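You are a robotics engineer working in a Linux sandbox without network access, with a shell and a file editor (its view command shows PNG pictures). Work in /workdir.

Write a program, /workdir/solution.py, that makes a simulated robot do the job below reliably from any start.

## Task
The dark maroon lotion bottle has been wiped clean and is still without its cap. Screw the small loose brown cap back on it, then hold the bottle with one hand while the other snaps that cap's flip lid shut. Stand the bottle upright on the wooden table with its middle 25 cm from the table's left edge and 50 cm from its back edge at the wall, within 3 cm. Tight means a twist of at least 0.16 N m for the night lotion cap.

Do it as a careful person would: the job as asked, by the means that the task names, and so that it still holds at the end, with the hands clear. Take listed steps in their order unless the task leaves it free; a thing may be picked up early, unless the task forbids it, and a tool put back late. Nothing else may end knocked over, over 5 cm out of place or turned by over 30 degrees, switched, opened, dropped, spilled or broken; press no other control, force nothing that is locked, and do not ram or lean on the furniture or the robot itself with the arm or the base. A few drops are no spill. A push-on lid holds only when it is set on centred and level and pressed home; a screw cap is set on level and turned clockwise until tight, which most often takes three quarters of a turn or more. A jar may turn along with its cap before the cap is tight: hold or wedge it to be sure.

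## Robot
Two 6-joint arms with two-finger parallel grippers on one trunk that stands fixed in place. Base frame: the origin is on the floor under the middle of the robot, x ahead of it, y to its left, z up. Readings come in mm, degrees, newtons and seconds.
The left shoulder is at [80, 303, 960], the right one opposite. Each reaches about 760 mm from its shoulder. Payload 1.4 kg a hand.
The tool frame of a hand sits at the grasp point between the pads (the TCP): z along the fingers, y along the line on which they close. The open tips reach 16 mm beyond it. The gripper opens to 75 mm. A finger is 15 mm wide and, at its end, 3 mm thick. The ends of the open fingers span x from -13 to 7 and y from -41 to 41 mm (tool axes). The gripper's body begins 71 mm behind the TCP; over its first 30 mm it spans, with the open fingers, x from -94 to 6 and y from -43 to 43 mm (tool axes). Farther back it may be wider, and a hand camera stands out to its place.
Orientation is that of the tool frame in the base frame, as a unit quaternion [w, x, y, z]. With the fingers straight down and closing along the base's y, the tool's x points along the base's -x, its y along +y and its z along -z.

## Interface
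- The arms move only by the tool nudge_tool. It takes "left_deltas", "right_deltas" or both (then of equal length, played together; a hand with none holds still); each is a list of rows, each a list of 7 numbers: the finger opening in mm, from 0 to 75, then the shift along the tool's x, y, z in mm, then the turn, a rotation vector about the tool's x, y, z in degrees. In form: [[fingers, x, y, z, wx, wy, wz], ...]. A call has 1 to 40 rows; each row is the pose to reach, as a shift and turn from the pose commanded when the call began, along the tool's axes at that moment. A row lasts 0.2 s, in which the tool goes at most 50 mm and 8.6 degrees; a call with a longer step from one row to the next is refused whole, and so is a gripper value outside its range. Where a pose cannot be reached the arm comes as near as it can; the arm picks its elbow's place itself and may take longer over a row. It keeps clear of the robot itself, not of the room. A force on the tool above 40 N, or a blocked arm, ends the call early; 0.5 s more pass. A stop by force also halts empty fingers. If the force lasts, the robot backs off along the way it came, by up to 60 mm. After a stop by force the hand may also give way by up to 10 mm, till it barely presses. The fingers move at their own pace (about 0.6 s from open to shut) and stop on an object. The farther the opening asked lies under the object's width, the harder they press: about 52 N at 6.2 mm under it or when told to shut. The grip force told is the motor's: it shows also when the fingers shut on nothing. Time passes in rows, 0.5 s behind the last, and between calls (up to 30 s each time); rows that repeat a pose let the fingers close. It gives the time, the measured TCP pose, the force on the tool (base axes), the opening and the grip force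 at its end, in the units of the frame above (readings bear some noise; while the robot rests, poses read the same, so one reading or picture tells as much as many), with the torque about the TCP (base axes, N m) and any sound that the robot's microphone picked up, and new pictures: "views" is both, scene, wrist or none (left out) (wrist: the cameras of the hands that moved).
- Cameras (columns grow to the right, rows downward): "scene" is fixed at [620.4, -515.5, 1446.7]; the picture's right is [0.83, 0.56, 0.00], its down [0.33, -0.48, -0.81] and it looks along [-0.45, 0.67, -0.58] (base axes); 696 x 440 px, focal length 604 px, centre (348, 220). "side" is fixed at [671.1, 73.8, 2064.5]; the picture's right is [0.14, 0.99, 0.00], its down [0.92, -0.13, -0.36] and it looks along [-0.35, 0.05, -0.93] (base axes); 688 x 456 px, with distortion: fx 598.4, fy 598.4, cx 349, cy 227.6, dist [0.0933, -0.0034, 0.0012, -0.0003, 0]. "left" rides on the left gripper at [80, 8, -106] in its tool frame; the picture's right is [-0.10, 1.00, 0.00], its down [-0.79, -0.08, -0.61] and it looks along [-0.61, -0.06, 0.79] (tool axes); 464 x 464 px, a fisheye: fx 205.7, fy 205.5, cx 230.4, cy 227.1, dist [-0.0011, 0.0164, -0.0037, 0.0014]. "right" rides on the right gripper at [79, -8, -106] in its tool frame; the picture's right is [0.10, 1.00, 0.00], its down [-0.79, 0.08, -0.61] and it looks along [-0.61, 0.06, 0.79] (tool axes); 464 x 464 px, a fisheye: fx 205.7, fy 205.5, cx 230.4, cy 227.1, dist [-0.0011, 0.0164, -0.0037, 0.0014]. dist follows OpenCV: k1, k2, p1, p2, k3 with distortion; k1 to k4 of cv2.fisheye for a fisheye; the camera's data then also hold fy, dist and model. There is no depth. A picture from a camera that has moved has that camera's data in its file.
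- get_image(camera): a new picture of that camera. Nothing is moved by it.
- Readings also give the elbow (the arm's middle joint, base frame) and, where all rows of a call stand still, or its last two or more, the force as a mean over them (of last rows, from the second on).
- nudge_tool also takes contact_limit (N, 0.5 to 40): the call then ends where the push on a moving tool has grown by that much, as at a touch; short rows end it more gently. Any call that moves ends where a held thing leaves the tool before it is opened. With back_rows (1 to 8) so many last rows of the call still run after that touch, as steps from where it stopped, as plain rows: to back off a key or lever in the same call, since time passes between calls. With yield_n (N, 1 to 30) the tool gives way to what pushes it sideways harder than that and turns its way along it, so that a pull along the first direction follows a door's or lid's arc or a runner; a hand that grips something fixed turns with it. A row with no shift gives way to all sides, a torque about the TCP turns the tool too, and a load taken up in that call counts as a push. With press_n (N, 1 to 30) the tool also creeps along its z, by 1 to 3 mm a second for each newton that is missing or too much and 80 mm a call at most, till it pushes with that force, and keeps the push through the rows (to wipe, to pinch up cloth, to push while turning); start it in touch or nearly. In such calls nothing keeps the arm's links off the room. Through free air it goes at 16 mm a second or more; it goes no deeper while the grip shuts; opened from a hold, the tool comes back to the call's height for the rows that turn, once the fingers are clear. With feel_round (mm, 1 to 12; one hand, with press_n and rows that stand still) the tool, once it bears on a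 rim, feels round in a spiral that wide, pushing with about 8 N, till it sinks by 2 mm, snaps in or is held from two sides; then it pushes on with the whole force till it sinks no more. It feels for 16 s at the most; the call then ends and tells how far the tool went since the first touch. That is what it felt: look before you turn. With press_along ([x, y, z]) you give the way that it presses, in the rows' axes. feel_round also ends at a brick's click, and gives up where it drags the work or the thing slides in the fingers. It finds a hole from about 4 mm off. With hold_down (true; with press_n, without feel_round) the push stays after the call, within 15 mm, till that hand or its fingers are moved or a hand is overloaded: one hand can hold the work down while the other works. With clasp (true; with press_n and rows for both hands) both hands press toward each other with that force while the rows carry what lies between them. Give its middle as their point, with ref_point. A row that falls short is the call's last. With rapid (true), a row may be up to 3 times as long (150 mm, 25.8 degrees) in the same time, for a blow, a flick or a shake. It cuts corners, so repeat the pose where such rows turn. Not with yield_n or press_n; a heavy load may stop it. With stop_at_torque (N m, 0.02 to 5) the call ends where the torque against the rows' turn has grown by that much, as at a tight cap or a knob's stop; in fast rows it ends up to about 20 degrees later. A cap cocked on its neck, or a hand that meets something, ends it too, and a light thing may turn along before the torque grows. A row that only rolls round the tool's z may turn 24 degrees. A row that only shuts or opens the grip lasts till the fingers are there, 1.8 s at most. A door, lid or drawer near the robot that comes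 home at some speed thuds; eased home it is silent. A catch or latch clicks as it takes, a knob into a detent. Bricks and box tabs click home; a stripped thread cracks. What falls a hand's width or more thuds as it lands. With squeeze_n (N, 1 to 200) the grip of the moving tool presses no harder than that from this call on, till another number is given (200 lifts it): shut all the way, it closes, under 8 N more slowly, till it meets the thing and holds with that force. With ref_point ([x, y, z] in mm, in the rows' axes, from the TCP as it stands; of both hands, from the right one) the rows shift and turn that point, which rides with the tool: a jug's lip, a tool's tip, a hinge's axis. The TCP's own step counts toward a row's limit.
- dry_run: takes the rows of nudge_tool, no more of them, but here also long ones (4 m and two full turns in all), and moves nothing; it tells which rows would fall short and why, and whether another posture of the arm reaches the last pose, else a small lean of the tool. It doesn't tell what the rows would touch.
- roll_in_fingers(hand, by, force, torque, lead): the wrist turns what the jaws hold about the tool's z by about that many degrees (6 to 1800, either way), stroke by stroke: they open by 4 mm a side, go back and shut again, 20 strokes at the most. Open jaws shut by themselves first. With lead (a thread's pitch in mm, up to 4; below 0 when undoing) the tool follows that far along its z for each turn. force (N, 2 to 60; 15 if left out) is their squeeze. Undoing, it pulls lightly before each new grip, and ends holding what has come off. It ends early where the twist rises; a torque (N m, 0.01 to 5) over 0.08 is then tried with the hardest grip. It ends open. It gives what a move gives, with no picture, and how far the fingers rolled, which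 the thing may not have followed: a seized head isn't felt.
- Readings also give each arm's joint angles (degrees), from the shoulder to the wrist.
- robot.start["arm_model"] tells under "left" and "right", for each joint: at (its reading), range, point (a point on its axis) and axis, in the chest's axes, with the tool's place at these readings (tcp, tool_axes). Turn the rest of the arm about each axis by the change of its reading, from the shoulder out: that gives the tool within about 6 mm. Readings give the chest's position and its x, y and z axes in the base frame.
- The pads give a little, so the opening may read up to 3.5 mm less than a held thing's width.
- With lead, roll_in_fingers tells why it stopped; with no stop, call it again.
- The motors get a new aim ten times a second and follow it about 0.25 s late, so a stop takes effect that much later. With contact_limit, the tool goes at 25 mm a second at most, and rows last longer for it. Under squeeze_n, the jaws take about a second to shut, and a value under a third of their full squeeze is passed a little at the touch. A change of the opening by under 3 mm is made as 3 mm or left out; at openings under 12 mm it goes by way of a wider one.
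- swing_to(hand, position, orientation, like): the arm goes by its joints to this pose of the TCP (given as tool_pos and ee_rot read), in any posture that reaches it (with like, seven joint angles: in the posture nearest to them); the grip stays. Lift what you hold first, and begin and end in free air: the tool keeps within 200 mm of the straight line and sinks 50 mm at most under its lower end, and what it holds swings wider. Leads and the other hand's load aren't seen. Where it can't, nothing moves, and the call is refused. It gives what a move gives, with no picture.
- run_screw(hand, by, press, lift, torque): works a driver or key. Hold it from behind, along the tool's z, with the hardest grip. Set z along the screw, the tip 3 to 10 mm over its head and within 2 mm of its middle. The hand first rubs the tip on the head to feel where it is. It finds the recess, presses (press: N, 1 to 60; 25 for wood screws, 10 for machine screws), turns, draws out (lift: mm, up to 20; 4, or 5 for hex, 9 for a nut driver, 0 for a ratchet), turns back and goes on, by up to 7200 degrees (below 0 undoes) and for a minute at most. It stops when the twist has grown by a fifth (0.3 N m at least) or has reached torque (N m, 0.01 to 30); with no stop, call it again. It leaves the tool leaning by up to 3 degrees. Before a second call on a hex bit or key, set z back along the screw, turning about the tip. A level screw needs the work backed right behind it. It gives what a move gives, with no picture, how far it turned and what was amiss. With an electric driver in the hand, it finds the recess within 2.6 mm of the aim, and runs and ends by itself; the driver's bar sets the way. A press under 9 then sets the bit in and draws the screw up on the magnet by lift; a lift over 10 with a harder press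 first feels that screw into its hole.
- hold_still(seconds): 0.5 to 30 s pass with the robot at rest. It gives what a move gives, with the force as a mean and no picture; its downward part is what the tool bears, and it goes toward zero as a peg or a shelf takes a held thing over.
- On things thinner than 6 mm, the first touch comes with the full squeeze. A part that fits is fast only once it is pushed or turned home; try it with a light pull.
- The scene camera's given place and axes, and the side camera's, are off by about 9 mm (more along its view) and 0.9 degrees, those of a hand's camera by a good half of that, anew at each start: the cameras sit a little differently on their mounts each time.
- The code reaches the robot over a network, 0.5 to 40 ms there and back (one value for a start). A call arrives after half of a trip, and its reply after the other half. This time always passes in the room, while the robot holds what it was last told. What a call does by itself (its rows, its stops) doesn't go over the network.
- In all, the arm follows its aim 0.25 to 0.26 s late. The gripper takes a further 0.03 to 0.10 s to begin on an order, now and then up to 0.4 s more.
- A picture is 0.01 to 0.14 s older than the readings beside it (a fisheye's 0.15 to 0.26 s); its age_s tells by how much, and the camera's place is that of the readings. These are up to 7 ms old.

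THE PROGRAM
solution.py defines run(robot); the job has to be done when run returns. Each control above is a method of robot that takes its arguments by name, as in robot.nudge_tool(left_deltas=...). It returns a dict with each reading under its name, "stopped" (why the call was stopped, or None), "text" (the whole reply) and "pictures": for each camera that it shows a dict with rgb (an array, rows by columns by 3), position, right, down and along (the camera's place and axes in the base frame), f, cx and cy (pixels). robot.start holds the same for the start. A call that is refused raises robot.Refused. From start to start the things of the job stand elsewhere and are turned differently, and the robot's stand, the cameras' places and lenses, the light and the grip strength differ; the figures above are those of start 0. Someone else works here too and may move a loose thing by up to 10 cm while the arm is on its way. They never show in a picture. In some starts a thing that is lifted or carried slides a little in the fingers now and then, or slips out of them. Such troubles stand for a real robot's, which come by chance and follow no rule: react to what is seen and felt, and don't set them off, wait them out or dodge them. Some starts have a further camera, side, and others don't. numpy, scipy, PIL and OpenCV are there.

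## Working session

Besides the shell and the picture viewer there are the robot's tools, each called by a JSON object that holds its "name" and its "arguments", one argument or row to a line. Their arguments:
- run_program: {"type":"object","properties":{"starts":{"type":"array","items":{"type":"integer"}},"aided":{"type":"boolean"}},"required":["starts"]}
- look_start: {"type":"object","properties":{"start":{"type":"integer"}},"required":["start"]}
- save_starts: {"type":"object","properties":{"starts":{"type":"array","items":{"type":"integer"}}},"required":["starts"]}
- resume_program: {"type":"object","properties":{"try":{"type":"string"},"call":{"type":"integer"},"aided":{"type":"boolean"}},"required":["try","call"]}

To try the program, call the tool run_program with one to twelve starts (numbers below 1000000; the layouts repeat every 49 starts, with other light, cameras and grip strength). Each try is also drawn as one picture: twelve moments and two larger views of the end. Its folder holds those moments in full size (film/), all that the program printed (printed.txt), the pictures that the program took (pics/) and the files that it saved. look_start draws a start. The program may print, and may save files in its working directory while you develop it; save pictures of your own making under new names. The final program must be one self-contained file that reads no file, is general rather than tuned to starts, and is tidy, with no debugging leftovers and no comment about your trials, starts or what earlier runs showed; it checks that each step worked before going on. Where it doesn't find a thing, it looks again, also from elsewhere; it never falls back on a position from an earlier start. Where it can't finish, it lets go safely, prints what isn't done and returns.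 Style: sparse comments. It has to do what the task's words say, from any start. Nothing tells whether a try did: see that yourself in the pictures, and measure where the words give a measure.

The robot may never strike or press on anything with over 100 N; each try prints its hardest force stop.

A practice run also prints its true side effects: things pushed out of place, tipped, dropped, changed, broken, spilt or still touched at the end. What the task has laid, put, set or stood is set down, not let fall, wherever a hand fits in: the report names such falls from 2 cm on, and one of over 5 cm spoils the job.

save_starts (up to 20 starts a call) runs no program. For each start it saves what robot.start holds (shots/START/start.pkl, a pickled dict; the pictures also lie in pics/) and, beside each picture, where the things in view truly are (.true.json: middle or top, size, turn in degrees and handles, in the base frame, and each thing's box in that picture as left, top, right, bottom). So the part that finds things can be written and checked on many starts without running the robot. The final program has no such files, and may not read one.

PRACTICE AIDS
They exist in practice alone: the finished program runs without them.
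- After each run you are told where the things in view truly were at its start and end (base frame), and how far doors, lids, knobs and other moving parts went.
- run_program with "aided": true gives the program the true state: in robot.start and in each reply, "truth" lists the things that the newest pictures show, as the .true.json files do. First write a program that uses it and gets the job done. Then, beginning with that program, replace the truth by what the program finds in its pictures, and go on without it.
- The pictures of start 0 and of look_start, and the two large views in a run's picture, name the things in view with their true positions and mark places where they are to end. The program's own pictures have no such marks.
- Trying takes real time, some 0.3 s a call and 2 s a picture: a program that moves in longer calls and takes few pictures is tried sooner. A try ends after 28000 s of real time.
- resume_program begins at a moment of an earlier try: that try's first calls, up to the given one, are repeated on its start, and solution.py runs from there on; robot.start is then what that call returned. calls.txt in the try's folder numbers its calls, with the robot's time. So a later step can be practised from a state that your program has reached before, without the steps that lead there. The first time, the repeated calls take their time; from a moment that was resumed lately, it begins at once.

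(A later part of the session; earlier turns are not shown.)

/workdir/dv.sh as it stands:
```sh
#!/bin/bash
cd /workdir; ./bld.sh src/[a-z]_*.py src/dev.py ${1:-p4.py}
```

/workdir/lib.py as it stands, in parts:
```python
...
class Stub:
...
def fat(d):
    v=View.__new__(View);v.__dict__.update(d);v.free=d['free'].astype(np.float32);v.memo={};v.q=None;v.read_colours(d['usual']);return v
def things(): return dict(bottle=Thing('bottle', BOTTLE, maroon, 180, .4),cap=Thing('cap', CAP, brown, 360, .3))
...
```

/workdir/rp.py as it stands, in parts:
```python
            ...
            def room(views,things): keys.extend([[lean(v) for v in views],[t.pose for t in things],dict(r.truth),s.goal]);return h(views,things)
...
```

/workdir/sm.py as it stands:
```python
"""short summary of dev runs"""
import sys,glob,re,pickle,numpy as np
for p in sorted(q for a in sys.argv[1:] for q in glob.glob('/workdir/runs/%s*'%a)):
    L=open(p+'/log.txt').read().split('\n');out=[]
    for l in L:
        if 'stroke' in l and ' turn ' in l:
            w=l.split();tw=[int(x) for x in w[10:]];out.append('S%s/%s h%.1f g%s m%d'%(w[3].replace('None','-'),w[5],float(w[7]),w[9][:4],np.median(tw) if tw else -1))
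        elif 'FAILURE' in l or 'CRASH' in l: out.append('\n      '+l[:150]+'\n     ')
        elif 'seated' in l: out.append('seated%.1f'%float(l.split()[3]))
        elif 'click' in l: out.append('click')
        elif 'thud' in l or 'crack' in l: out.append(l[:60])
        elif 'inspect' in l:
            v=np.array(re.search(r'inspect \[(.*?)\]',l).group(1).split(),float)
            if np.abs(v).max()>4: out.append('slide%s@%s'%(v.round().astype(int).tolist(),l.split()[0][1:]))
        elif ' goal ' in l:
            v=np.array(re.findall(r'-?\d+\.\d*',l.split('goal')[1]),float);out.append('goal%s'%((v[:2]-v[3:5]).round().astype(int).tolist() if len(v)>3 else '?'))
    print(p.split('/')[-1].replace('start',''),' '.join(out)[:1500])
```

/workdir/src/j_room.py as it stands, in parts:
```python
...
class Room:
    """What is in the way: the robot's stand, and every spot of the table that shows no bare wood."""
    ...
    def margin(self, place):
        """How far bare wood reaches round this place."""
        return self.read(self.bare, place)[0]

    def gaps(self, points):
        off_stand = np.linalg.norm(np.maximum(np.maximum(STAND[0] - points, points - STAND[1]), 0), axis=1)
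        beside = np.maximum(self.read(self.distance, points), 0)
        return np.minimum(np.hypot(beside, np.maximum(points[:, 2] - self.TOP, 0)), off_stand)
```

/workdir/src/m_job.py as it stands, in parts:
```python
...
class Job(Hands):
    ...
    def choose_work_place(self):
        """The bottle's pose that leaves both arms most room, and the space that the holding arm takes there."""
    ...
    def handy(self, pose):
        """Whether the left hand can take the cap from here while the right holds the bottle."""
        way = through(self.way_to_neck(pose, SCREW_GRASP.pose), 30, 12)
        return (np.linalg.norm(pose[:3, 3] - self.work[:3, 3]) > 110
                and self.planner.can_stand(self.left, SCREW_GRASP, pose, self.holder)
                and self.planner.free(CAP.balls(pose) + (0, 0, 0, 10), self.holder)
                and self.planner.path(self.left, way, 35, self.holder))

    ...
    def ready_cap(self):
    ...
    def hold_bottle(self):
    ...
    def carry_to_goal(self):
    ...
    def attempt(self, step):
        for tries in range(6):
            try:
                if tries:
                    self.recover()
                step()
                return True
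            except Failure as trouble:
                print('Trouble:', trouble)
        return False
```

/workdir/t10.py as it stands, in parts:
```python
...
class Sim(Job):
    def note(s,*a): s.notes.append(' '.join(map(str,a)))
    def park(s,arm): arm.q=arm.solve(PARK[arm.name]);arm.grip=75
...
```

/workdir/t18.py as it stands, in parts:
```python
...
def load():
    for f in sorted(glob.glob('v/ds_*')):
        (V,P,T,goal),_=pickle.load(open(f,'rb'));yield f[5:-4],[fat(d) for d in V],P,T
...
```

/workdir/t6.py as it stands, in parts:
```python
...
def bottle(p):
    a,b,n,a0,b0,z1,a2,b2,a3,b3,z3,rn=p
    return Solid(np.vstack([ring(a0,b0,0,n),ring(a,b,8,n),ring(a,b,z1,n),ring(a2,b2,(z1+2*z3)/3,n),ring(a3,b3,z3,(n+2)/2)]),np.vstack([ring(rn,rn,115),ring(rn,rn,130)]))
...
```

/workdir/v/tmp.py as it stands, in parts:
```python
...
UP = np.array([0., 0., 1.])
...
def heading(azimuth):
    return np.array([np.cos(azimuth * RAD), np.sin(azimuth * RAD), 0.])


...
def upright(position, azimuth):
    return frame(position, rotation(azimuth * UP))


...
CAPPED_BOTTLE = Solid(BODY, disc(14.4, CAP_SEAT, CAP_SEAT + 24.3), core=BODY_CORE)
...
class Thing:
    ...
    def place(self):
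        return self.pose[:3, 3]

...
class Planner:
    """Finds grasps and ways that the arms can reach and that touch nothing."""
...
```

```bash
cd /workdir && export OMP_NUM_THREADS=1 OPENBLAS_NUM_THREADS=1 && cat > t35.py <<'E'
"""planner sim on real obstacle maps"""
from t10 import *
def sim2(a):
    f,seed=a
    (V,poses,T,goal),_=pickle.load(open(f,'rb'));V=[fat(d) for d in V];s=int(f.split('start')[1][:-4])
    j=Sim(Stub(pickle.load(open('shots/0/start.pkl','rb'))));j.notes=[];j.goal=goal
    j.bottle.pose,j.cap.pose=poses;j.room=Room(V,j.things);del V
    j.planner=Planner(j.rig,j.room,j.things);j.park(j.left);j.park(j.right)
    if seed:
        rng=np.random.default_rng(seed*100+s)
        for k in range(99):
            th=j.things[rng.integers(2)];p=upright(th.place+rng.uniform(40,100)*heading(rng.uniform(0,360)),th.yaw+rng.uniform(-40,40))
            if j.room.margin(p[:3,3])>25 and j.room.gaps(p[:3,3][None]+60*UP)[0]>25 and all(np.linalg.norm(p[:3,3]-o.place)>70 for o in j.things if o is not th): th.pose=p;break
    j.note('C%d,%d,%d B%d,%d,%d'%(*j.cap.place[:2],j.cap.yaw,*j.bottle.place[:2],j.bottle.yaw));t0=time.time()
    try:
        j.choose_work_place();j.ready_cap();j.hold_bottle()
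        if not j.handy(j.cap.pose): j.note('NOT HANDY')
        j.things.remove(j.cap);j.bottle.solid=CAPPED_BOTTLE;j.carry_to_goal()
    except Failure as e: j.note('FAIL',e)
    return '%d(%d) %.0fs '%(s,s%49,time.time()-t0)+' '.join(j.notes)
if __name__=='__main__':
    import multiprocessing as mp
    F={int(f.split('start')[1][:-4])%49:f for f in sorted(glob.glob('v/ds_*'))}
    with mp.Pool(2) as p:
        for l in p.imap(sim2,[(F[k],int(sys.argv[1])) for k in sorted(F)]): print(l,flush=True)
E
timeout 560 python3 t35.py 0
```

```text
147(0) 1s C211,144,40 B419,16,22 cL p62u >430,260,60 bL p75 >395,90,-20 bR p21u bL p75 >318,392,-20
99(1) 2s C291,72,-2 B315,-46,17 cL p90 >450,230,0 bL p75 >395,90,-20 bR p21u bL p75 >489,102,-20
100(2) 2s C358,41,0 B391,-47,-172 cL p90 >450,230,0 bL p75 >395,90,160 bR p21u bL p60 >552,100,160
101(3) 1s C372,125,-43 B436,-61,3 cL p90 >470,200,-29 bL p60 >395,90,-20 bR p21u bL p20 >671,-32,-20
102(4) 1s C301,154,2 B494,63,5 cL p90 >450,230,0 bL p75 >395,90,-20 bR p21u bL p75 >488,99,-20
103(5) 1s C400,50,0 B451,-115,125 cL p90 >450,230,0 bR p75u >395,90,160 bR p21u bL p75 >508,151,160
104(6) 1s C341,95,0 B391,-19,142 cL p90 >450,230,0 bR p21u >395,90,160 bL p60 >538,52,160
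7(7) 1s C465,3,0 B668,-91,73 cL p80 >450,230,0 bR p32w >395,90,160 bR p21u bL p60 >544,104,160
106(8) 2s C264,51,0 B258,-96,56 cL p75u >450,230,-30 bL p75 >395,90,160 bR p21u bL p75 >486,152,160
107(9) 2s C334,2,2 B372,-95,35 cL p90 >450,230,0 bR p45 >395,90,-20 bR p21u bL p45 >595,108,-20
108(10) 1s C393,139,0 B495,42,121 cL p90 >450,230,0 bL p60 >395,90,160 bR p21u bL p45 >588,46,160
109(11) 1s C454,51,-1 B568,-103,65 cL p90 >450,230,0 bR p45w >395,90,160 bR p21u bL p60 >555,152,160
110(12) 2s C302,-32,-2 B397,-147,-167 cL p90 >450,230,0 bR p45 >395,90,160 bR p21u bL p75 >497,143,160
160(13) 2s C550,-152,89 B631,12,142 cR p70 >400,0,0 cL p90 >450,230,-29 bL p32 >395,90,160 bR p21u bL p75 >449,196,160
112(14) 2s C319,1,0 B428,-200,-161 cL p90 >450,230,0 bR p45 >395,90,160 bR p21u bL p45 >597,105,160
113(15) 1s C363,53,0 B450,-189,127 cL p90 >450,230,0 bR p21u >395,90,160 bL p60 >600,158,160
114(16) 2s C402,146,0 B418,22,73 cL p90 >450,230,0 bL p75 >395,90,160 bR p21u bL p45 >596,96,160
115(17) 1s C481,-50,0 B610,-166,11 cL p60 >450,230,0 bR p45 >395,90,-20 bR p21u bL p60 >553,50,-20
116(18) 1s C354,-49,-1 B454,-210,-5 cL p90 >450,230,0 bR p45 >395,90,-20 bR p21u bL p60 >495,49,-20
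117(19) 1s C527,-53,0 B583,-151,48 cL p52 >450,230,0 bR p45 >395,90,-20 bR p21u bL p45 >591,47,-20
118(20) 1s C353,122,1 B490,-81,43 cL p90 >450,230,0 bR p45 >395,90,-20 bR p21u bL p60 >556,51,-20
119(21) 2s C540,-124,89 B627,-143,122 cR p52 >400,0,0 cL p90 >450,230,0 bR p45w >395,90,160 bR p21u bL p75 >439,199,160
120(22) 2s C407,0,0 B449,-218,37 cL p90 >450,230,0 bR p45 >395,90,-20 bR p21u bL p60 >552,102,-20
121(23) 1s C287,-50,-1 B441,-180,168 cL p90 >450,230,0 bR p45 >395,90,160 bR p21u bL p60 >553,52,160
122(24) 2s C345,132,1 B385,-19,65 cL p90 >450,230,0 bL p75 >395,90,160 bR p21u bL p60 >541,101,160
123(25) 2s C262,51,1 B377,-65,21 cL p75u >450,230,-29 bL p60 >395,90,-20 bR p21u bL p75 >494,151,-20
124(26) 2s C400,-41,0 B385,-222,108 cL p80 >450,230,0 bR p75u >395,90,160 bR p21u bL p45 >601,100,160
125(27) 2s C410,-72,43 B623,-136,-24 cL p52 >450,230,0 bR p45 >395,90,-20 bR p21u bL p60 >588,251,-20
126(28) 2s C351,-69,0 B388,-215,92 cL p90 >450,230,0 bR p75u >395,90,160 bR p21u bL p60 >557,105,160
127(29) 1s C364,-1,0 B575,-110,47 cL p90 >450,230,0 bL p32w >395,90,-20 bR p21u bL p75 >503,99,-20
128(30) 1s C531,48,0 B591,-76,-44 cL p70 >450,230,0 bR p21u >395,90,-20 bL p60 >604,150,-20
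129(31) 1s C421,0,0 B612,-192,161 cL p90 >450,230,0 bL p12 >395,90,160 bR p21u bL p60 >553,101,160
130(32) 1s C416,-50,0 B432,-214,75 cL p80 >450,230,0 bR p75u >395,90,160 bR p21u bL p60 >556,52,160
131(33) 1s C538,1,0 B568,-98,22 cL p60 >450,230,0 bR p45 >395,90,-20 bR p21u bL p45 >602,102,-20
132(34) 1s C199,211,49 B389,82,32 cL p62u >430,260,59 bL p75 >395,90,-20 bR p21u bL p75 >309,465,-20
134(36) 1s C401,-48,0 B501,-171,82 cL p80 >450,230,0 bL p20 >395,90,160 bR p21u bL p60 >501,52,160
142(44) 1s C530,49,0 B737,-112,82 cL p70 >450,230,0 bR p20w >395,90,160 bR p21u bL p60 >554,150,160
144(46) 2s C414,43,0 B452,-94,75 cL p90 >450,230,0 bR p45 >395,90,-20 bR p21u bL p60 >566,145,-20
145(47) 1s C455,49,1 B605,-72,78 cL p90 >450,230,0 bR p45w >395,90,160 bR p21u bL p75 >509,154,160
```

```bash
cd /workdir && export OMP_NUM_THREADS=1 OPENBLAS_NUM_THREADS=1 && (timeout 250 python3 t35.py 1; timeout 250 python3 t35.py 2) | grep -E "FAIL|HANDY|p12| [1-9][0-9]s " ; sed -i 's/for tries in range(6):/for tries in range(8):/' src/m_job.py; ./dv.sh; python3 lint.py
```

```text
160(13) 3s C615,-121,89 B631,12,142 bL p32 >521,12,142 bL p60 >411,12,142 FAIL the cap cannot be taken where it stands
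129(31) 1s C516,4,-16 B612,-192,161 cL p70 >450,230,-29 bL p12 >395,90,160 bR p21u bL p60 >553,101,160
129(31) 1s C442,52,38 B612,-192,161 cL p90 >450,230,0 bL p12 >395,90,160 bR p21u bL p60 >553,101,160
unused ['_']
undefined ['refusal', 'trouble']
astray {'self'}
route {'self'}
track {'self'}
1845 lines
```

{"name": "run_program", "arguments": {
  "starts": [227,245,209,217,230,238,243,200,201,202,203,204]
}}

```text
start 227: the program ran to its end; ended at 393 s after 333 calls; force stops 0; side effects: none; picture: runs/029_start227/film.png
truly, at the start (base frame, mm): night lotion bottle middle [613.0, -192.0, 815.0], turned 162.0 degrees; night lotion flip lid middle [442.0, 0.0, 783.0], turned to 100.0 degrees (shut 0.0, open 150.0); wooden table top [547.0, -280.0, 750.0], turned -90.0 degrees; night lotion cap middle [421.0, 0.0, 759.0], turned -90.0 degrees; crumpled wet wipe middle [594.0, -326.0, 762.0], its own corners [[528.0, -287.0, 778.0], [560.0, -363.0, 753.0], [630.0, -380.0, 770.0], [619.0, -283.0, 753.0]], 54% lying open
truly, at the end (base frame, mm): night lotion bottle middle [558.0, 103.0, 815.0], turned 152.0 degrees; night lotion flip lid middle [557.0, 103.0, 893.0], turned to -0.0 degrees (shut 0.0, open 150.0); wooden table top [547.0, -280.0, 750.0], turned -90.0 degrees; crumpled wet wipe middle [594.0, -326.0, 762.0], its own corners [[528.0, -287.0, 778.0], [560.0, -363.0, 753.0], [630.0, -380.0, 770.0], [619.0, -283.0, 753.0]], 54% lying open; night lotion cap middle [558.0, 103.0, 880.0], turned -42.0 degrees; fresh wet wipe middle [639.0, -441.0, 760.0], its own corners [[564.0, -423.0, 760.0], [564.0, -460.0, 760.0], [714.0, -460.0, 760.0], [714.0, -422.0, 760.0]], 65% lying open; pack of wet wipes middle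 [640.0, -442.0, 759.0]; plastic basket middle [673.0, -394.0, 788.0], turned -90.0 degrees
truly, parts that move: night lotion flip lid turns from 0 (shut) to 150 (open) degrees: 100 at the start, -0 to 100.4 on the way, -0 at the end; elbow rub flip lid turns from 0 (shut) to 150 (open) degrees: -0 at the start, -0 to -0 on the way, -0 at the end; hand lotion flip lid turns from 0 (shut) to 150 (open) degrees: -0 at the start, -0 to -0 on the way, -0 at the end; foot talc flip lid turns from 0 (shut) to 150 (open) degrees: -0 at the start, -0 to -0 on the way, -0 at the end
Trouble: the right hand cannot reach its aim
Trouble: the fingers did not close well on the bottle
Done.

start 245: the program ran to its end; ended at 362 s after 320 calls; force stops 0; side effects: none; picture: runs/029_start245/film.png
truly, at the start (base frame, mm): night lotion bottle middle [422.0, 16.0, 815.0], turned 22.0 degrees; night lotion flip lid middle [228.0, 158.0, 783.0], turned to 100.0 degrees (shut 0.0, open 150.0); wooden table top [585.0, 118.0, 750.0], turned -45.0 degrees; night lotion cap middle [214.0, 143.0, 759.0], turned -45.0 degrees; elbow rub flip lid middle [517.0, 476.0, 893.0], turned to -0.0 degrees (shut 0.0, open 150.0); elbow rub cap middle [518.0, 477.0, 880.0], turned -49.0 degrees; elbow rub bottle middle [518.0, 477.0, 815.0], turned -49.0 degrees; hand lotion flip lid middle [585.0, 430.0, 880.0], turned to -0.0 degrees (shut 0.0, open 150.0); hand lotion cap middle [585.0, 431.0, 868.0], turned -45.0 degrees; hand lotion bottle middle [585.0, 431.0, 809.0], turned -45.0 degrees; foot talc flip lid middle [644.0, 384.0, 862.0], turned to -0.0 degrees (shut 0.0, open 150.0); foot talc cap middle [644.0, 384.0, 849.0], turned -48.0 degrees;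 foot talc bottle middle [644.0, 384.0, 800.0], turned -48.0 degrees
truly, at the end (base frame, mm): night lotion bottle middle [314.0, 389.0, 815.0], turned -23.0 degrees; night lotion flip lid middle [314.0, 389.0, 893.0], turned to -0.0 degrees (shut 0.0, open 150.0); wooden table top [585.0, 118.0, 750.0], turned -45.0 degrees; night lotion cap middle [314.0, 389.0, 880.0], turned -38.0 degrees; elbow rub flip lid middle [517.0, 476.0, 893.0], turned to -0.0 degrees (shut 0.0, open 150.0); elbow rub cap middle [518.0, 477.0, 880.0], turned -49.0 degrees; elbow rub bottle middle [518.0, 477.0, 815.0], turned -49.0 degrees; hand lotion flip lid middle [585.0, 430.0, 880.0], turned to -0.0 degrees (shut 0.0, open 150.0); hand lotion cap middle [585.0, 431.0, 868.0], turned -45.0 degrees; hand lotion bottle middle [585.0, 431.0, 809.0], turned -45.0 degrees; foot talc flip lid middle [644.0, 384.0, 862.0], turned to -0.0 degrees (shut 0.0, open 150.0); foot talc cap middle [644.0, 384.0, 849.0], turned -48.0 degrees; foot talc bottle middle [644.0, 384.0, 800.0], turned -48.0 degrees
truly, parts that move: night lotion flip lid turns from 0 (shut) to 150 (open) degrees: 100 at the start, -0 to 100.4 on the way, -0 at the end; elbow rub flip lid turns from 0 (shut) to 150 (open) degrees: -0 at the start, -0 to -0 on the way, -0 at the end; hand lotion flip lid turns from 0 (shut) to 150 (open) degrees: -0 at the start, -0 to -0 on the way, -0 at the end; foot talc flip lid turns from 0 (shut) to 150 (open) degrees: -0 at the start, -0 to -0 on the way, -0 at the end
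Done.

start 209: the program ran to its end; ended at 393 s after 333 calls; force stops 0; side effects: none; picture: runs/029_start209/film.png
truly, at the start (base frame, mm): night lotion bottle middle [632.0, 13.0, 815.0], turned 140.0 degrees; night lotion flip lid middle [550.0, -132.0, 783.0], turned to 100.0 degrees (shut 0.0, open 150.0); wooden table top [830.0, 198.0, 750.0], turned 0.0 degrees; elbow rub flip lid middle [529.0, 298.0, 893.0], turned to -0.0 degrees (shut 0.0, open 150.0); elbow rub cap middle [529.0, 298.0, 880.0], turned -4.0 degrees; elbow rub bottle middle [529.0, 298.0, 815.0], turned -4.0 degrees; hand lotion flip lid middle [609.0, 313.0, 880.0], turned to -0.0 degrees (shut 0.0, open 150.0); hand lotion cap middle [609.0, 313.0, 868.0], turned 0.0 degrees; hand lotion bottle middle [609.0, 313.0, 809.0], turned 0.0 degrees; night lotion cap middle [550.0, -153.0, 759.0], turned 0.0 degrees; foot talc flip lid middle [684.0, 321.0, 862.0], turned to -0.0 degrees (shut 0.0, open 150.0); foot talc cap middle [684.0, 321.0, 849.0], turned -3.0 degrees
truly, at the end (base frame, mm): night lotion bottle middle [447.0, 203.0, 815.0], turned 157.0 degrees; night lotion flip lid middle [447.0, 203.0, 893.0], turned to -0.0 degrees (shut 0.0, open 150.0); wooden table top [830.0, 198.0, 750.0], turned 0.0 degrees; night lotion cap middle [447.0, 203.0, 880.0], turned -35.0 degrees; elbow rub flip lid middle [529.0, 298.0, 893.0], turned to -0.0 degrees (shut 0.0, open 150.0); elbow rub cap middle [529.0, 298.0, 880.0], turned -4.0 degrees; elbow rub bottle middle [529.0, 298.0, 815.0], turned -4.0 degrees; hand lotion flip lid middle [609.0, 313.0, 880.0], turned to -0.0 degrees (shut 0.0, open 150.0); hand lotion cap middle [609.0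, 313.0, 868.0], turned 0.0 degrees; hand lotion bottle middle [609.0, 313.0, 809.0], turned 0.0 degrees; foot talc flip lid middle [684.0, 321.0, 862.0], turned to -0.0 degrees (shut 0.0, open 150.0); foot talc cap middle [684.0, 321.0, 849.0], turned -3.0 degrees; foot talc bottle middle [684.0, 321.0, 800.0], turned -3.0 degrees
truly, parts that move: night lotion flip lid turns from 0 (shut) to 150 (open) degrees: 100 at the start, -0 to 100.4 on the way, -0 at the end; elbow rub flip lid turns from 0 (shut) to 150 (open) degrees: -0 at the start, -0 to -0 on the way, -0 at the end; hand lotion flip lid turns from 0 (shut) to 150 (open) degrees: -0 at the start, -0 to -0 on the way, -0 at the end; foot talc flip lid turns from 0 (shut) to 150 (open) degrees: -0 at the start, -0 to -0 on the way, -0 at the end
Done.

start 217: the program ran to its end; ended at 411 s after 364 calls; force stops 0; side effects: none; picture: runs/029_start217/film.png
truly, at the start (base frame, mm): night lotion bottle middle [637.0, -143.0, 815.0], turned -57.0 degrees; night lotion flip lid middle [550.0, -103.0, 783.0], turned to 100.0 degrees (shut 0.0, open 150.0); wooden table top [830.0, 198.0, 750.0], turned 0.0 degrees; night lotion cap middle [550.0, -124.0, 759.0], turned 0.0 degrees; elbow rub flip lid middle [529.0, 327.0, 893.0], turned to -0.0 degrees (shut 0.0, open 150.0); elbow rub cap middle [529.0, 327.0, 880.0], turned -4.0 degrees; elbow rub bottle middle [529.0, 327.0, 815.0], turned -4.0 degrees; hand lotion flip lid middle [609.0, 342.0, 880.0], turned to -0.0 degrees (shut 0.0, open 150.0); hand lotion cap middle [609.0, 342.0, 868.0], turned 0.0 degrees
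truly, at the end (base frame, mm): night lotion bottle middle [448.0, 204.0, 815.0], turned -21.0 degrees; night lotion flip lid middle [448.0, 203.0, 893.0], turned to -0.0 degrees (shut 0.0, open 150.0); wooden table top [830.0, 198.0, 750.0], turned 0.0 degrees; elbow rub flip lid middle [529.0, 327.0, 893.0], turned to -0.0 degrees (shut 0.0, open 150.0); elbow rub cap middle [529.0, 327.0, 880.0], turned -4.0 degrees; night lotion cap middle [448.0, 204.0, 880.0], turned -55.0 degrees; elbow rub bottle middle [529.0, 327.0, 815.0], turned -4.0 degrees; hand lotion flip lid middle [609.0, 342.0, 880.0], turned to -0.0 degrees (shut 0.0, open 150.0); hand lotion cap middle [609.0, 342.0, 868.0], turned 0.0 degrees; hand lotion bottle middle [609.0, 342.0, 809.0], turned 0.0 degrees; foot talc flip lid middle [684.0, 351.0, 862.0], turned to -0.0 degrees (shut 0.0, open 150.0); foot talc cap middle [684.0, 351.0, 849.0], turned -3.0 degrees; foot talc bottle middle [684.0, 351.0, 800.0], turned -3.0 degrees
truly, parts that move: night lotion flip lid turns from 0 (shut) to 150 (open) degrees: 100 at the start, -0 to 100.5 on the way, -0 at the end; elbow rub flip lid turns from 0 (shut) to 150 (open) degrees: -0 at the start, -0 to -0 on the way, -0 at the end; hand lotion flip lid turns from 0 (shut) to 150 (open) degrees: -0 at the start, -0 to -0 on the way, -0 at the end; foot talc flip lid turns from 0 (shut) to 150 (open) degrees: -0 at the start, -0 to -0 on the way, -0 at the end
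Done.

start 230: the program ran to its end; ended at 384 s after 342 calls; force stops 0; side effects: none; picture: runs/029_start230/film.png
truly, at the start (base frame, mm): night lotion bottle middle [401.0, 84.0, 815.0], turned -150.0 degrees; night lotion flip lid middle [224.0, 224.0, 783.0], turned to 100.0 degrees (shut 0.0, open 150.0); wooden table top [585.0, 189.0, 750.0], turned -45.0 degrees; elbow rub flip lid middle [513.0, 543.0, 893.0], turned to -0.0 degrees (shut 0.0, open 150.0); elbow rub cap middle [513.0, 543.0, 880.0], turned -49.0 degrees; elbow rub bottle middle [513.0, 543.0, 815.0], turned -49.0 degrees; hand lotion flip lid middle [580.0, 497.0, 880.0], turned to -0.0 degrees (shut 0.0, open 150.0); hand lotion cap middle [581.0, 497.0, 868.0], turned -45.0 degrees; hand lotion bottle middle [581.0, 497.0, 809.0], turned -45.0 degrees; night lotion cap middle [209.0, 209.0, 759.0], turned -45.0 degrees; foot talc flip lid middle [639.0, 450.0, 862.0], turned to -0.0 degrees (shut 0.0, open 150.0); foot talc cap middle [639.0, 450.0, 849.0], turned -48.0 degrees; foot talc bottle middle [639.0, 450.0, 800.0], turned -48.0 degrees
truly, at the end (base frame, mm): night lotion bottle middle [320.0, 467.0, 815.0], turned 163.0 degrees; night lotion flip lid middle [319.0, 467.0, 893.0], turned to -0.0 degrees (shut 0.0, open 150.0); wooden table top [585.0, 189.0, 750.0], turned -45.0 degrees; night lotion cap middle [320.0, 467.0, 880.0], turned -40.0 degrees; elbow rub flip lid middle [513.0, 543.0, 893.0], turned to -0.0 degrees (shut 0.0, open 150.0); elbow rub cap middle [513.0, 543.0, 880.0], turned -49.0 degrees; elbow rub bottle middle [513.0, 543.0, 815.0], turned -49.0 degrees; hand lotion flip lid middle [580.0, 497.0, 880.0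], turned to -0.0 degrees (shut 0.0, open 150.0); hand lotion cap middle [581.0, 497.0, 868.0], turned -45.0 degrees; hand lotion bottle middle [581.0, 497.0, 809.0], turned -45.0 degrees; foot talc flip lid middle [639.0, 450.0, 862.0], turned to -0.0 degrees (shut 0.0, open 150.0); foot talc cap middle [639.0, 450.0, 849.0], turned -48.0 degrees; foot talc bottle middle [639.0, 450.0, 800.0], turned -48.0 degrees
truly, parts that move: night lotion flip lid turns from 0 (shut) to 150 (open) degrees: 100 at the start, -0 to 100.4 on the way, -0 at the end; elbow rub flip lid turns from 0 (shut) to 150 (open) degrees: -0 at the start, -0 to -0 on the way, -0 at the end; hand lotion flip lid turns from 0 (shut) to 150 (open) degrees: -0 at the start, -0 to -0 on the way, -0 at the end; foot talc flip lid turns from 0 (shut) to 150 (open) degrees: -0 at the start, -0 to -0 on the way, -0 at the end
Done.

start 238: the program ran to its end; ended at 373 s after 316 calls; force stops 0; side effects: none; picture: runs/029_start238/film.png
truly, at the start (base frame, mm): night lotion bottle middle [517.0, -202.0, 815.0], turned 160.0 degrees; night lotion flip lid middle [468.0, 0.0, 783.0], turned to 100.0 degrees (shut 0.0, open 150.0); wooden table top [497.0, -280.0, 750.0], turned -90.0 degrees; night lotion cap middle [447.0, 0.0, 759.0], turned -90.0 degrees; crumpled wet wipe middle [544.0, -326.0, 762.0], its own corners [[478.0, -287.0, 778.0], [510.0, -363.0, 753.0], [580.0, -380.0, 770.0], [569.0, -283.0, 753.0]], 54% lying open; fresh wet wipe middle [589.0, -441.0, 760.0], its own corners [[514.0, -423.0, 760.0], [514.0, -460.0, 760.0], [664.0, -460.0, 760.0], [664.0, -422.0, 760.0]], 65% lying open; pack of wet wipes middle [590.0, -442.0, 759.0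]; dish cloth middle [492.0, -742.0, 751.0], its own corners [[398.0, -643.0, 751.0], [393.0, -831.0, 751.0], [581.0, -838.0, 751.0], [587.0, -650.0, 751.0]], 100% lying open; plastic basket middle [623.0, -394.0, 788.0], turned -90.0 degrees
truly, at the end (base frame, mm): night lotion bottle middle [501.0, 101.0, 815.0], turned 154.0 degrees; night lotion flip lid middle [501.0, 101.0, 893.0], turned to -0.0 degrees (shut 0.0, open 150.0); wooden table top [497.0, -280.0, 750.0], turned -90.0 degrees; crumpled wet wipe middle [544.0, -326.0, 762.0], its own corners [[478.0, -287.0, 778.0], [510.0, -363.0, 753.0], [580.0, -380.0, 770.0], [569.0, -283.0, 753.0]], 54% lying open; fresh wet wipe middle [589.0, -441.0, 760.0], its own corners [[514.0, -423.0, 760.0], [514.0, -460.0, 760.0], [664.0, -460.0, 760.0], [664.0, -422.0, 760.0]], 65% lying open; pack of wet wipes middle [590.0, -442.0, 759.0]; night lotion cap middle [501.0, 101.0, 880.0], turned -49.0 degrees; plastic basket middle [623.0, -394.0, 788.0], turned -90.0 degrees; folded wet wipe middle [658.0, -320.0, 755.0], its own corners [[625.0, -282.0, 753.0], [624.0, -282.0, 753.0], [625.0, -283.0, 754.0], [626.0, -283.0, 754.0]], 27% lying open
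truly, parts that move: night lotion flip lid turns from 0 (shut) to 150 (open) degrees: 100 at the start, -0 to 100.6 on the way, -0 at the end; elbow rub flip lid turns from 0 (shut) to 150 (open) degrees: -0 at the start, -0 to -0 on the way, -0 at the end; hand lotion flip lid turns from 0 (shut) to 150 (open) degrees: -0 at the start, -0 to -0 on the way, -0 at the end; foot talc flip lid turns from 0 (shut) to 150 (open) degrees: -0 at the start, -0 to -0 on the way, -0 at the end
Done.

start 243: the program ran to its end; ended at 350 s after 304 calls; force stops 0; side effects: none; picture: runs/029_start243/film.png
truly, at the start (base frame, mm): night lotion bottle middle [599.0, -72.0, 815.0], turned -102.0 degrees; night lotion flip lid middle [472.0, 50.0, 783.0], turned to 100.0 degrees (shut 0.0, open 150.0); wooden table top [498.0, -230.0, 750.0], turned -90.0 degrees; night lotion cap middle [451.0, 50.0, 759.0], turned -90.0 degrees; crumpled wet wipe middle [544.0, -276.0, 762.0], its own corners [[478.0, -237.0, 778.0], [510.0, -313.0, 753.0], [580.0, -330.0, 770.0], [569.0, -233.0, 753.0]], 54% lying open; fresh wet wipe middle [590.0, -391.0, 760.0], its own corners [[514.0, -372.0, 760.0], [515.0, -410.0, 760.0], [665.0, -410.0, 760.0], [664.0, -372.0, 760.0]], 65% lying open; pack of wet wipes middle [590.0, -392.0, 759.0]; dish cloth middle [493.0, -692.0, 751.0], its own corners [[398.0, -593.0, 751.0], [393.0, -781.0, 751.0], [581.0, -788.0, 751.0], [587.0, -600.0, 751.0]], 100% lying open; plastic basket middle [623.0, -343.0, 788.0], turned -90.0 degrees
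truly, at the end (base frame, mm): night lotion bottle middle [500.0, 155.0, 815.0], turned -20.0 degrees; night lotion flip lid middle [500.0, 155.0, 893.0], turned to -0.0 degrees (shut 0.0, open 150.0); wooden table top [498.0, -230.0, 750.0], turned -90.0 degrees; night lotion cap middle [500.0, 155.0, 880.0], turned -37.0 degrees; crumpled wet wipe middle [544.0, -276.0, 762.0], its own corners [[478.0, -237.0, 778.0], [510.0, -313.0, 753.0], [580.0, -330.0, 770.0], [569.0, -233.0, 753.0]], 54% lying open; fresh wet wipe middle [590.0, -391.0, 760.0], its own corners [[514.0, -372.0, 760.0], [515.0, -410.0, 760.0], [665.0, -410.0, 760.0], [664.0, -372.0, 760.0]], 65% lying open; pack of wet wipes middle [590.0, -392.0, 759.0]; plastic basket middle [623.0, -343.0, 788.0], turned -90.0 degrees; dish cloth middle [493.0, -692.0, 751.0], its own corners [[398.0, -593.0, 751.0], [393.0, -781.0, 751.0], [581.0, -788.0, 751.0], [587.0, -600.0, 751.0]], 100% lying open
truly, parts that move: night lotion flip lid turns from 0 (shut) to 150 (open) degrees: 100 at the start, -0 to 100.4 on the way, -0 at the end; elbow rub flip lid turns from 0 (shut) to 150 (open) degrees: -0 at the start, -0 to -0 on the way, -0 at the end; hand lotion flip lid turns from 0 (shut) to 150 (open) degrees: -0 at the start, -0 to -0 on the way, -0 at the end; foot talc flip lid turns from 0 (shut) to 150 (open) degrees: -0 at the start, -0 to -0 on the way, -0 at the end
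Done.

start 200: the program ran to its end; ended at 337 s after 302 calls; force stops 0; side effects: none; picture: runs/029_start200/film.png
truly, at the start (base frame, mm): night lotion bottle middle [494.0, 63.0, 815.0], turned 1.0 degrees; night lotion flip lid middle [321.0, 155.0, 783.0], turned to 100.0 degrees (shut 0.0, open 150.0); wooden table top [497.0, -280.0, 750.0], turned -90.0 degrees; night lotion cap middle [300.0, 155.0, 759.0], turned -90.0 degrees
truly, at the end (base frame, mm): night lotion bottle middle [490.0, 102.0, 815.0], turned -24.0 degrees; night lotion flip lid middle [490.0, 102.0, 893.0], turned to -0.0 degrees (shut 0.0, open 150.0); wooden table top [497.0, -280.0, 750.0], turned -90.0 degrees; crumpled wet wipe middle [544.0, -326.0, 762.0], its own corners [[478.0, -287.0, 778.0], [510.0, -363.0, 753.0], [580.0, -380.0, 770.0], [569.0, -283.0, 753.0]], 54% lying open; night lotion cap middle [490.0, 102.0, 880.0], turned -39.0 degrees; fresh wet wipe middle [589.0, -441.0, 760.0], its own corners [[514.0, -423.0, 760.0], [514.0, -460.0, 760.0], [664.0, -460.0, 760.0], [664.0, -422.0, 760.0]], 65% lying open; pack of wet wipes middle [590.0, -442.0, 759.0]; plastic basket middle [623.0, -394.0, 788.0], turned -90.0 degrees; folded wet wipe middle [658.0, -320.0, 755.0], its own corners [[625.0, -282.0, 753.0], [624.0, -282.0, 753.0], [625.0, -283.0, 754.0], [626.0, -283.0, 754.0]], 27% lying open
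truly, parts that move: night lotion flip lid turns from 0 (shut) to 150 (open) degrees: 100 at the start, -0 to 100.4 on the way, -0 at the end; elbow rub flip lid turns from 0 (shut) to 150 (open) degrees: -0 at the start, -0 to -0 on the way, -0 at the end; hand lotion flip lid turns from 0 (shut) to 150 (open) degrees: -0 at the start, -0 to -0 on the way, -0 at the end; foot talc flip lid turns from 0 (shut) to 150 (open) degrees: -0 at the start, -0 to -0 on the way, -0 at the end
Done.

start 201: the program ran to its end; ended at 360 s after 304 calls; force stops 0; side effects: none; picture: runs/029_start201/film.png
truly, at the start (base frame, mm): night lotion bottle middle [445.0, -116.0, 815.0], turned 123.0 degrees; night lotion flip lid middle [414.0, 50.0, 783.0], turned to 100.0 degrees (shut 0.0, open 150.0); wooden table top [497.0, -230.0, 750.0], turned -90.0 degrees; night lotion cap middle [393.0, 50.0, 759.0], turned -90.0 degrees; dish cloth middle [493.0, -692.0, 751.0], its own corners [[398.0, -593.0, 751.0], [393.0, -781.0, 751.0], [581.0, -788.0, 751.0], [587.0, -600.0, 751.0]], 100% lying open; fresh wet wipe middle [589.0, -391.0, 760.0], its own corners [[514.0, -373.0, 760.0], [514.0, -410.0, 760.0], [664.0, -410.0, 760.0], [664.0, -372.0, 760.0]], 65% lying open; pack of wet wipes middle [590.0, -392.0, 759.0]; crumpled wet wipe middle [544.0, -276.0, 762.0], its own corners [[478.0, -237.0, 778.0], [510.0, -313.0, 753.0], [580.0, -330.0, 770.0], [569.0, -233.0, 753.0]], 54% lying open; plastic basket middle [623.0, -344.0, 788.0], turned -90.0 degrees
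truly, at the end (base frame, mm): night lotion bottle middle [503.0, 153.0, 815.0], turned 151.0 degrees; night lotion flip lid middle [503.0, 152.0, 893.0], turned to -0.0 degrees (shut 0.0, open 150.0); wooden table top [497.0, -230.0, 750.0], turned -90.0 degrees; night lotion cap middle [503.0, 153.0, 880.0], turned -41.0 degrees; crumpled wet wipe middle [544.0, -276.0, 762.0], its own corners [[478.0, -237.0, 778.0], [510.0, -313.0, 753.0], [580.0, -330.0, 770.0], [569.0, -233.0, 753.0]], 54% lying open; fresh wet wipe middle [589.0, -391.0, 760.0], its own corners [[514.0, -373.0, 760.0], [514.0, -410.0, 760.0], [664.0, -410.0, 760.0], [664.0, -372.0, 760.0]], 65% lying open; pack of wet wipes middle [590.0, -392.0, 759.0]; plastic basket middle [623.0, -344.0, 788.0], turned -90.0 degrees; dish cloth middle [493.0, -692.0, 751.0], its own corners [[398.0, -593.0, 751.0], [393.0, -781.0, 751.0], [581.0, -788.0, 751.0], [587.0, -600.0, 751.0]], 100% lying open
truly, parts that move: night lotion flip lid turns from 0 (shut) to 150 (open) degrees: 100 at the start, -0 to 100.4 on the way, -0 at the end; elbow rub flip lid turns from 0 (shut) to 150 (open) degrees: -0 at the start, -0 to -0 on the way, -0 at the end; hand lotion flip lid turns from 0 (shut) to 150 (open) degrees: -0 at the start, -0 to -0 on the way, -0 at the end; foot talc flip lid turns from 0 (shut) to 150 (open) degrees: -0 at the start, -0 to -0 on the way, -0 at the end
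Done.

start 202: the program ran to its end; ended at 318 s after 279 calls; force stops 0; side effects: none; picture: runs/029_start202/film.png
truly, at the start (base frame, mm): night lotion bottle middle [401.0, -21.0, 815.0], turned 141.0 degrees; night lotion flip lid middle [371.0, 94.0, 783.0], turned to 100.0 degrees (shut 0.0, open 150.0); wooden table top [547.0, -330.0, 750.0], turned -90.0 degrees; night lotion cap middle [350.0, 94.0, 759.0], turned -90.0 degrees
truly, at the end (base frame, mm): night lotion bottle middle [546.0, 51.0, 815.0], turned 152.0 degrees; night lotion flip lid middle [546.0, 51.0, 893.0], turned to -0.0 degrees (shut 0.0, open 150.0); wooden table top [547.0, -330.0, 750.0], turned -90.0 degrees; crumpled wet wipe middle [594.0, -376.0, 762.0], its own corners [[528.0, -337.0, 778.0], [560.0, -413.0, 753.0], [630.0, -430.0, 770.0], [619.0, -333.0, 753.0]], 54% lying open; fresh wet wipe middle [639.0, -491.0, 760.0], its own corners [[564.0, -473.0, 760.0], [564.0, -510.0, 760.0], [714.0, -510.0, 760.0], [714.0, -472.0, 760.0]], 65% lying open; pack of wet wipes middle [640.0, -492.0, 759.0]; plastic basket middle [673.0, -444.0, 788.0], turned -90.0 degrees; night lotion cap middle [546.0, 51.0, 880.0], turned -52.0 degrees
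truly, parts that move: night lotion flip lid turns from 0 (shut) to 150 (open) degrees: 100 at the start, -0 to 100.4 on the way, -0 at the end; elbow rub flip lid turns from 0 (shut) to 150 (open) degrees: -0 at the start, -0 to -0 on the way, -0 at the end; hand lotion flip lid turns from 0 (shut) to 150 (open) degrees: -0 at the start, -0 to -0 on the way, -0 at the end; foot talc flip lid turns from 0 (shut) to 150 (open) degrees: -0 at the start, -0 to -0 on the way, -0 at the end
Done.

start 203: the program ran to its end; ended at 350 s after 295 calls; force stops 0; side effects: none; picture: runs/029_start203/film.png
truly, at the start (base frame, mm): night lotion bottle middle [670.0, -96.0, 815.0], turned 73.0 degrees; night lotion flip lid middle [489.0, 0.0, 783.0], turned to 100.0 degrees (shut 0.0, open 150.0); wooden table top [547.0, -280.0, 750.0], turned -90.0 degrees; night lotion cap middle [468.0, 0.0, 759.0], turned -90.0 degrees; crumpled wet wipe middle [594.0, -326.0, 762.0], its own corners [[528.0, -287.0, 778.0], [560.0, -363.0, 753.0], [630.0, -380.0, 770.0], [619.0, -283.0, 753.0]], 54% lying open
truly, at the end (base frame, mm): night lotion bottle middle [561.0, 103.0, 815.0], turned 148.0 degrees; night lotion flip lid middle [561.0, 103.0, 893.0], turned to -0.0 degrees (shut 0.0, open 150.0); wooden table top [547.0, -280.0, 750.0], turned -90.0 degrees; crumpled wet wipe middle [594.0, -326.0, 762.0], its own corners [[528.0, -287.0, 778.0], [560.0, -363.0, 753.0], [630.0, -380.0, 770.0], [619.0, -283.0, 753.0]], 54% lying open; night lotion cap middle [561.0, 103.0, 880.0], turned -42.0 degrees; fresh wet wipe middle [639.0, -441.0, 760.0], its own corners [[564.0, -423.0, 760.0], [564.0, -460.0, 760.0], [714.0, -460.0,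 760.0], [714.0, -422.0, 760.0]], 65% lying open; pack of wet wipes middle [640.0, -442.0, 759.0]; plastic basket middle [673.0, -394.0, 788.0], turned -90.0 degrees
truly, parts that move: night lotion flip lid turns from 0 (shut) to 150 (open) degrees: 100 at the start, -0 to 100.4 on the way, -0 at the end; elbow rub flip lid turns from 0 (shut) to 150 (open) degrees: -0 at the start, -0 to -0 on the way, -0 at the end; hand lotion flip lid turns from 0 (shut) to 150 (open) degrees: -0 at the start, -0 to -0 on the way, -0 at the end; foot talc flip lid turns from 0 (shut) to 150 (open) degrees: -0 at the start, -0 to -0 on the way, -0 at the end
Done.

start 204: the program ran to its end; ended at 365 s after 310 calls; force stops 0; side effects: none; picture: runs/029_start204/film.png
truly, at the start (base frame, mm): night lotion bottle middle [262.0, -98.0, 815.0], turned 55.0 degrees; night lotion flip lid middle [289.0, 50.0, 783.0], turned to 100.0 degrees (shut 0.0, open 150.0); wooden table top [497.0, -230.0, 750.0], turned -90.0 degrees; night lotion cap middle [268.0, 50.0, 759.0], turned -90.0 degrees; crumpled wet wipe middle [544.0, -276.0, 762.0], its own corners [[478.0, -237.0, 778.0], [510.0, -313.0, 753.0], [580.0, -330.0, 770.0], [569.0, -233.0, 753.0]], 54% lying open; plastic basket middle [623.0, -344.0, 788.0], turned -90.0 degrees
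truly, at the end (base frame, mm): night lotion bottle middle [494.0, 153.0, 815.0], turned 150.0 degrees; night lotion flip lid middle [494.0, 152.0, 893.0], turned to -0.0 degrees (shut 0.0, open 150.0); wooden table top [497.0, -230.0, 750.0], turned -90.0 degrees; night lotion cap middle [494.0, 153.0, 880.0], turned -41.0 degrees; crumpled wet wipe middle [544.0, -276.0, 762.0], its own corners [[478.0, -237.0, 778.0], [510.0, -313.0, 753.0], [580.0, -330.0, 770.0], [569.0, -233.0, 753.0]], 54% lying open; fresh wet wipe middle [589.0, -391.0, 760.0], its own corners [[514.0, -373.0, 760.0], [514.0, -410.0, 760.0], [664.0, -410.0, 760.0], [664.0, -372.0, 760.0]], 65% lying open; pack of wet wipes middle [590.0, -392.0, 759.0]; plastic basket middle [623.0, -344.0, 788.0], turned -90.0 degrees; dish cloth middle [493.0, -692.0, 751.0], its own corners [[398.0, -593.0, 751.0], [393.0, -781.0, 751.0], [581.0, -788.0, 751.0], [587.0, -600.0, 751.0]], 100% lying open
truly, parts that move: night lotion flip lid turns from 0 (shut) to 150 (open) degrees: 100 at the start, -0 to 100.4 on the way, -0 at the end; elbow rub flip lid turns from 0 (shut) to 150 (open) degrees: -0 at the start, -0 to -0 on the way, -0 at the end; hand lotion flip lid turns from 0 (shut) to 150 (open) degrees: -0 at the start, -0 to -0 on the way, -0 at the end; foot talc flip lid turns from 0 (shut) to 150 (open) degrees: -0 at the start, -0 to -0 on the way, -0 at the end
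Done.
```

```bash
cd /workdir && python3 sm.py 029; sed -n 1,75p runs/029_start227/log.txt | cut -c1-190
```

```text
029_200 goal? slide[0, 0, 7, 0, 1, 0]@86 S-/52 h-5.9 g29.5 m6 seated-5.9 S-/182 h-5.5 g29.5 m7 S182/364 h-8.9 g28.9 m9 S4/368 h-7.9 g28.8 m48 click
029_201 goal? S-/52 h-6.6 g29.5 m9 seated-6.5 S-/182 h-6.8 g29.5 m9 S-/362 h-10.8 g29.2 m9 S6/368 h-11.3 g29.2 m39 click
029_202 goal? S-/52 h-5.4 g29.4 m7 seated-5.3 S-/182 h-6.5 g29.4 m7 S-/364 h-13.1 g29.4 m8 S12/376 h-9.6 g29.0 m32 click
029_203 goal? S-/52 h-6.0 g29.5 m6 seated-5.9 S-/182 h-5.4 g29.5 m8 S182/364 h-10.9 g29.1 m10 S4/368 h-8.8 g28.9 m48 click
029_204 goal? S-/52 h-6.6 g29.6 m5 seated-6.3 S-/182 h-6.1 g29.6 m7 S-/360 h-11.4 g29.2 m9 S8/368 h-9.0 g28.9 m36 click
029_209 goal? S-/52 h-5.4 g29.4 m8 seated-5.5 S-/182 h-4.9 g29.4 m7 S-/362 h-10.2 g29.2 m9 S6/368 h-8.1 g28.9 m32 click
029_217 goal? S-/52 h-5.6 g29.4 m5 seated-5.6 S-/182 h-6.2 g29.4 m8 S-/366 h-10.3 g29.1 m8 S20/386 h-10.2 g28.8 m32 S4/390 h-10.6 g29.1 m48 click
029_227 goal? 
      [71 96] FAILURE in close_in : the right hand cannot reach its aim
      
      [91 121] FAILURE in close_in : the fingers did not close well on the bottle
      slide[-1, 2, 5, 0, 0, -3]@125 S-/52 h-6.3 g29.6 m7 seated-6.3 S-/182 h-6.8 g29.6 m9 S182/364 h-11.3 g28.9 m10 S4/368 h-9.4 g28.9 m50 click
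029_230 goal? S-/52 h-6.9 g29.4 m6 seated-5.1 S-/182 h-5.0 g29.4 m7 S-/366 h-12.0 g29.1 m9 S10/376 h-12.0 g29.1 m37 click
029_238 goal? S-/52 h-6.1 g29.4 m6 seated-6.0 S-/182 h-7.4 g29.4 m8 S-/366 h-8.5 g28.7 m9 S10/376 h-9.6 g29.0 m32 click
029_243 goal? S-/52 h-6.9 g29.7 m9 seated-6.9 S-/182 h-7.0 g29.7 m6 S182/364 h-7.7 g28.9 m8 S4/368 h-9.4 g28.9 m45 click
029_245 goal? S-/52 h-6.5 g29.4 m7 seated-6.7 S-/182 h-6.8 g29.4 m8 S182/364 h-10.6 g29.0 m10 S4/368 h-9.6 g29.0 m45 click
[30 44] map le 0.90 ri 0.90 sc 0.93 si 1.00 le 0.80 le 0.73 le 0.88 ri 0.80 ri 0.77 ri 0.93 [4, 4]
[30 44]    search bottle 1.61
[30 44]    spot bottle 1.61 (617.0 -190.8 750.0 y-19 t0.0) T-
[30 44]    search cap 1.96
[30 44]    spot cap 1.96 (425.4 3.3 750.0 y-0 t0.0) T-
[30 44] goal [561.3 106.8 750. ] None
[30 44] work (405.0 100.0 750.0 y-20 t0.0)
[30 44] screw_cap
[30 44] ready_cap
[30 44] withdraw
[30 44] take left cap az0 p90 w29
[35 58]    spot= bottle 1.50 (616.9 -191.7 750.0 y-22 t0.0) T-
[35 58]    spot= cap 1.84 (425.7 3.3 750.0 y-0 t0.0) T-
[38 61]    spot= cap 1.74 (424.9 3.5 750.0 y-0 t0.0) T-
[41 63]    spot= cap 1.74 (424.8 3.3 750.0 y-0 t0.0) T-
[44 66]    spot= cap 1.40 (424.9 3.5 750.0 y-0 t0.0) T-
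[48 69]    inspect [ 0.8 -0.1 -1.5  0.1  0.2 -0.1] g 29.60 (424.2 2.7 751.5 y-0 t0.2) T-
[48 69]    grip 29.60 vs plan [ 0.4 -0.1 -0.9  0.3  0.3 -0.1]
[48 69] bring left (450.0 230.0 750.0 y-30 t0.0)
[54 76]    inspect [ 0.2 -0.  -0.2  0.   0.1 -0.1] g 29.60 (450.1 232.1 767.8 y-30 t0.2) T-
[56 79] let_go
[61 84]    spot= cap 1.49 (449.9 230.8 750.0 y-30 t0.0) T-
[62 87] hold_bottle
[62 87] take right bottle az-40 p12 w20
[65 93]    look right 0 learnt 0
[67 93]    spot= bottle 1.48 (617.0 -191.4 750.0 y-20 t0.0) T-
[67 93]    spot= cap 1.74 (451.3 230.1 750.0 y-30 t0.0) T-
[71 96]    spot= bottle 1.47 (613.5 -186.3 750.0 y-22 t0.0) T-
[71 96] FAILURE in close_in : the right hand cannot reach its aim
[71 96] recover
[71 96] withdraw
[71 96] withdraw
[75 105] screw_cap
[75 105] ready_cap
[75 105] hold_bottle
[75 105] take left bottle az-20 p12 w20
[78 111]    look left 0.42 learnt 1
[80 111]    spot= bottle 1.46 (616.5 -191.9 750.0 y-19 t0.0) T-
[80 111]    spot= cap 1.83 (450.9 230.3 750.0 y-30 t0.0) T-
[83 113]    look left 0.08 learnt 0
[83 113]    spot= bottle 0.96 (611.7 -187.6 750.0 y-18 t0.0) T-
[86 116]    look left 0.03 learnt 0
[86 116]    spot= bottle 0.99 (609.0 -189.8 750.0 y-18 t0.0) T-
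[89 118]    look left 0.04 learnt 0
[89 118]    spot= bottle 0.99 (610.0 -190.5 750.0 y-17 t0.0) T-
[91 121] FAILURE in close_in : the fingers did not close well on the bottle
[91 121] recover
[91 121] withdraw
[95 131] withdraw
[95 131] screw_cap
[95 131] ready_cap
[95 131] hold_bottle
[95 131] take left bottle az-40 p12 w20
[98 137]    look left 0 learnt 0
[100 137]    spot= bottle 1.49 (616.9 -191.4 750.0 y-20 t0.0) T-
[100 137]    spot= cap 1.66 (450.9 230.8 750.0 y-31 t0.0) T-
[103 139]    look left 0.27 learnt 0
[103 139]    spot= bottle 1.00 (612.8 -188.5 750.0 y-18 t0.0) T-
[106 141]    spot= bottle 1.52 (614.5 -184.1 750.0 y-23 t0.0) T-
[109 144]    spot= bottle 1.51 (616.5 -187.1 750.0 y-21 t0.0) T-
[112 148]    spot= bottle 1.45 (615.8 -188.1 750.0 y-20 t0.0) T-
[115 150]    spot= bottle 1.45 (616.4 -186.9 750.0 y-20 t0.0) T-
[119 154]    inspect [ 0.1 -0.3 -0.2  1.1 -0.4 -0.5] g 19.40 (613.5 -189.5 750.3 y-20 t1.2) T-
[119 154]    grip 19.40 vs plan [ 1.5 -1.5  0.4  1.3 -0.4 -0.3]
[119 154] bring left (405.0 100.0 750.0 y-20 t0.0)
[125 162]    inspect [-1.   1.5  5.3 -0.1  0.1 -2.7] g 19.40 (404.0 98.9 766.3 y-17 t0.1) T-
[127 164] let_go
[132 169]    spot= bottle 1.66 (406.0 99.2 750.0 y-19 t0.0) T-
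[133 174] take right bottle az0 p21u w34
[138 182]    spot= bottle 1.64 (405.5 97.7 750.0 y-20 t0.0) T-
[138 182]    spot= cap 1.74 (451.3 230.0 750.0 y-30 t0.0) T-
[141 184]    spot= bottle 1.59 (406.2 96.9 750.0 y-19 t0.0) T-
[144 187]    spot= bottle 1.37 (405.3 97.3 750.0 y-20 t0.0) T-
[147 190]    spot= bottle 1.42 (405.8 96.9 750.0 y-19 t0.0) T-
[151 194]    inspect [ 2.8  0.1 -2.1 -0.4  0.5  0.6] g 34.70 (403.8 97.6 752.0 y-20 t0.7) T-
```

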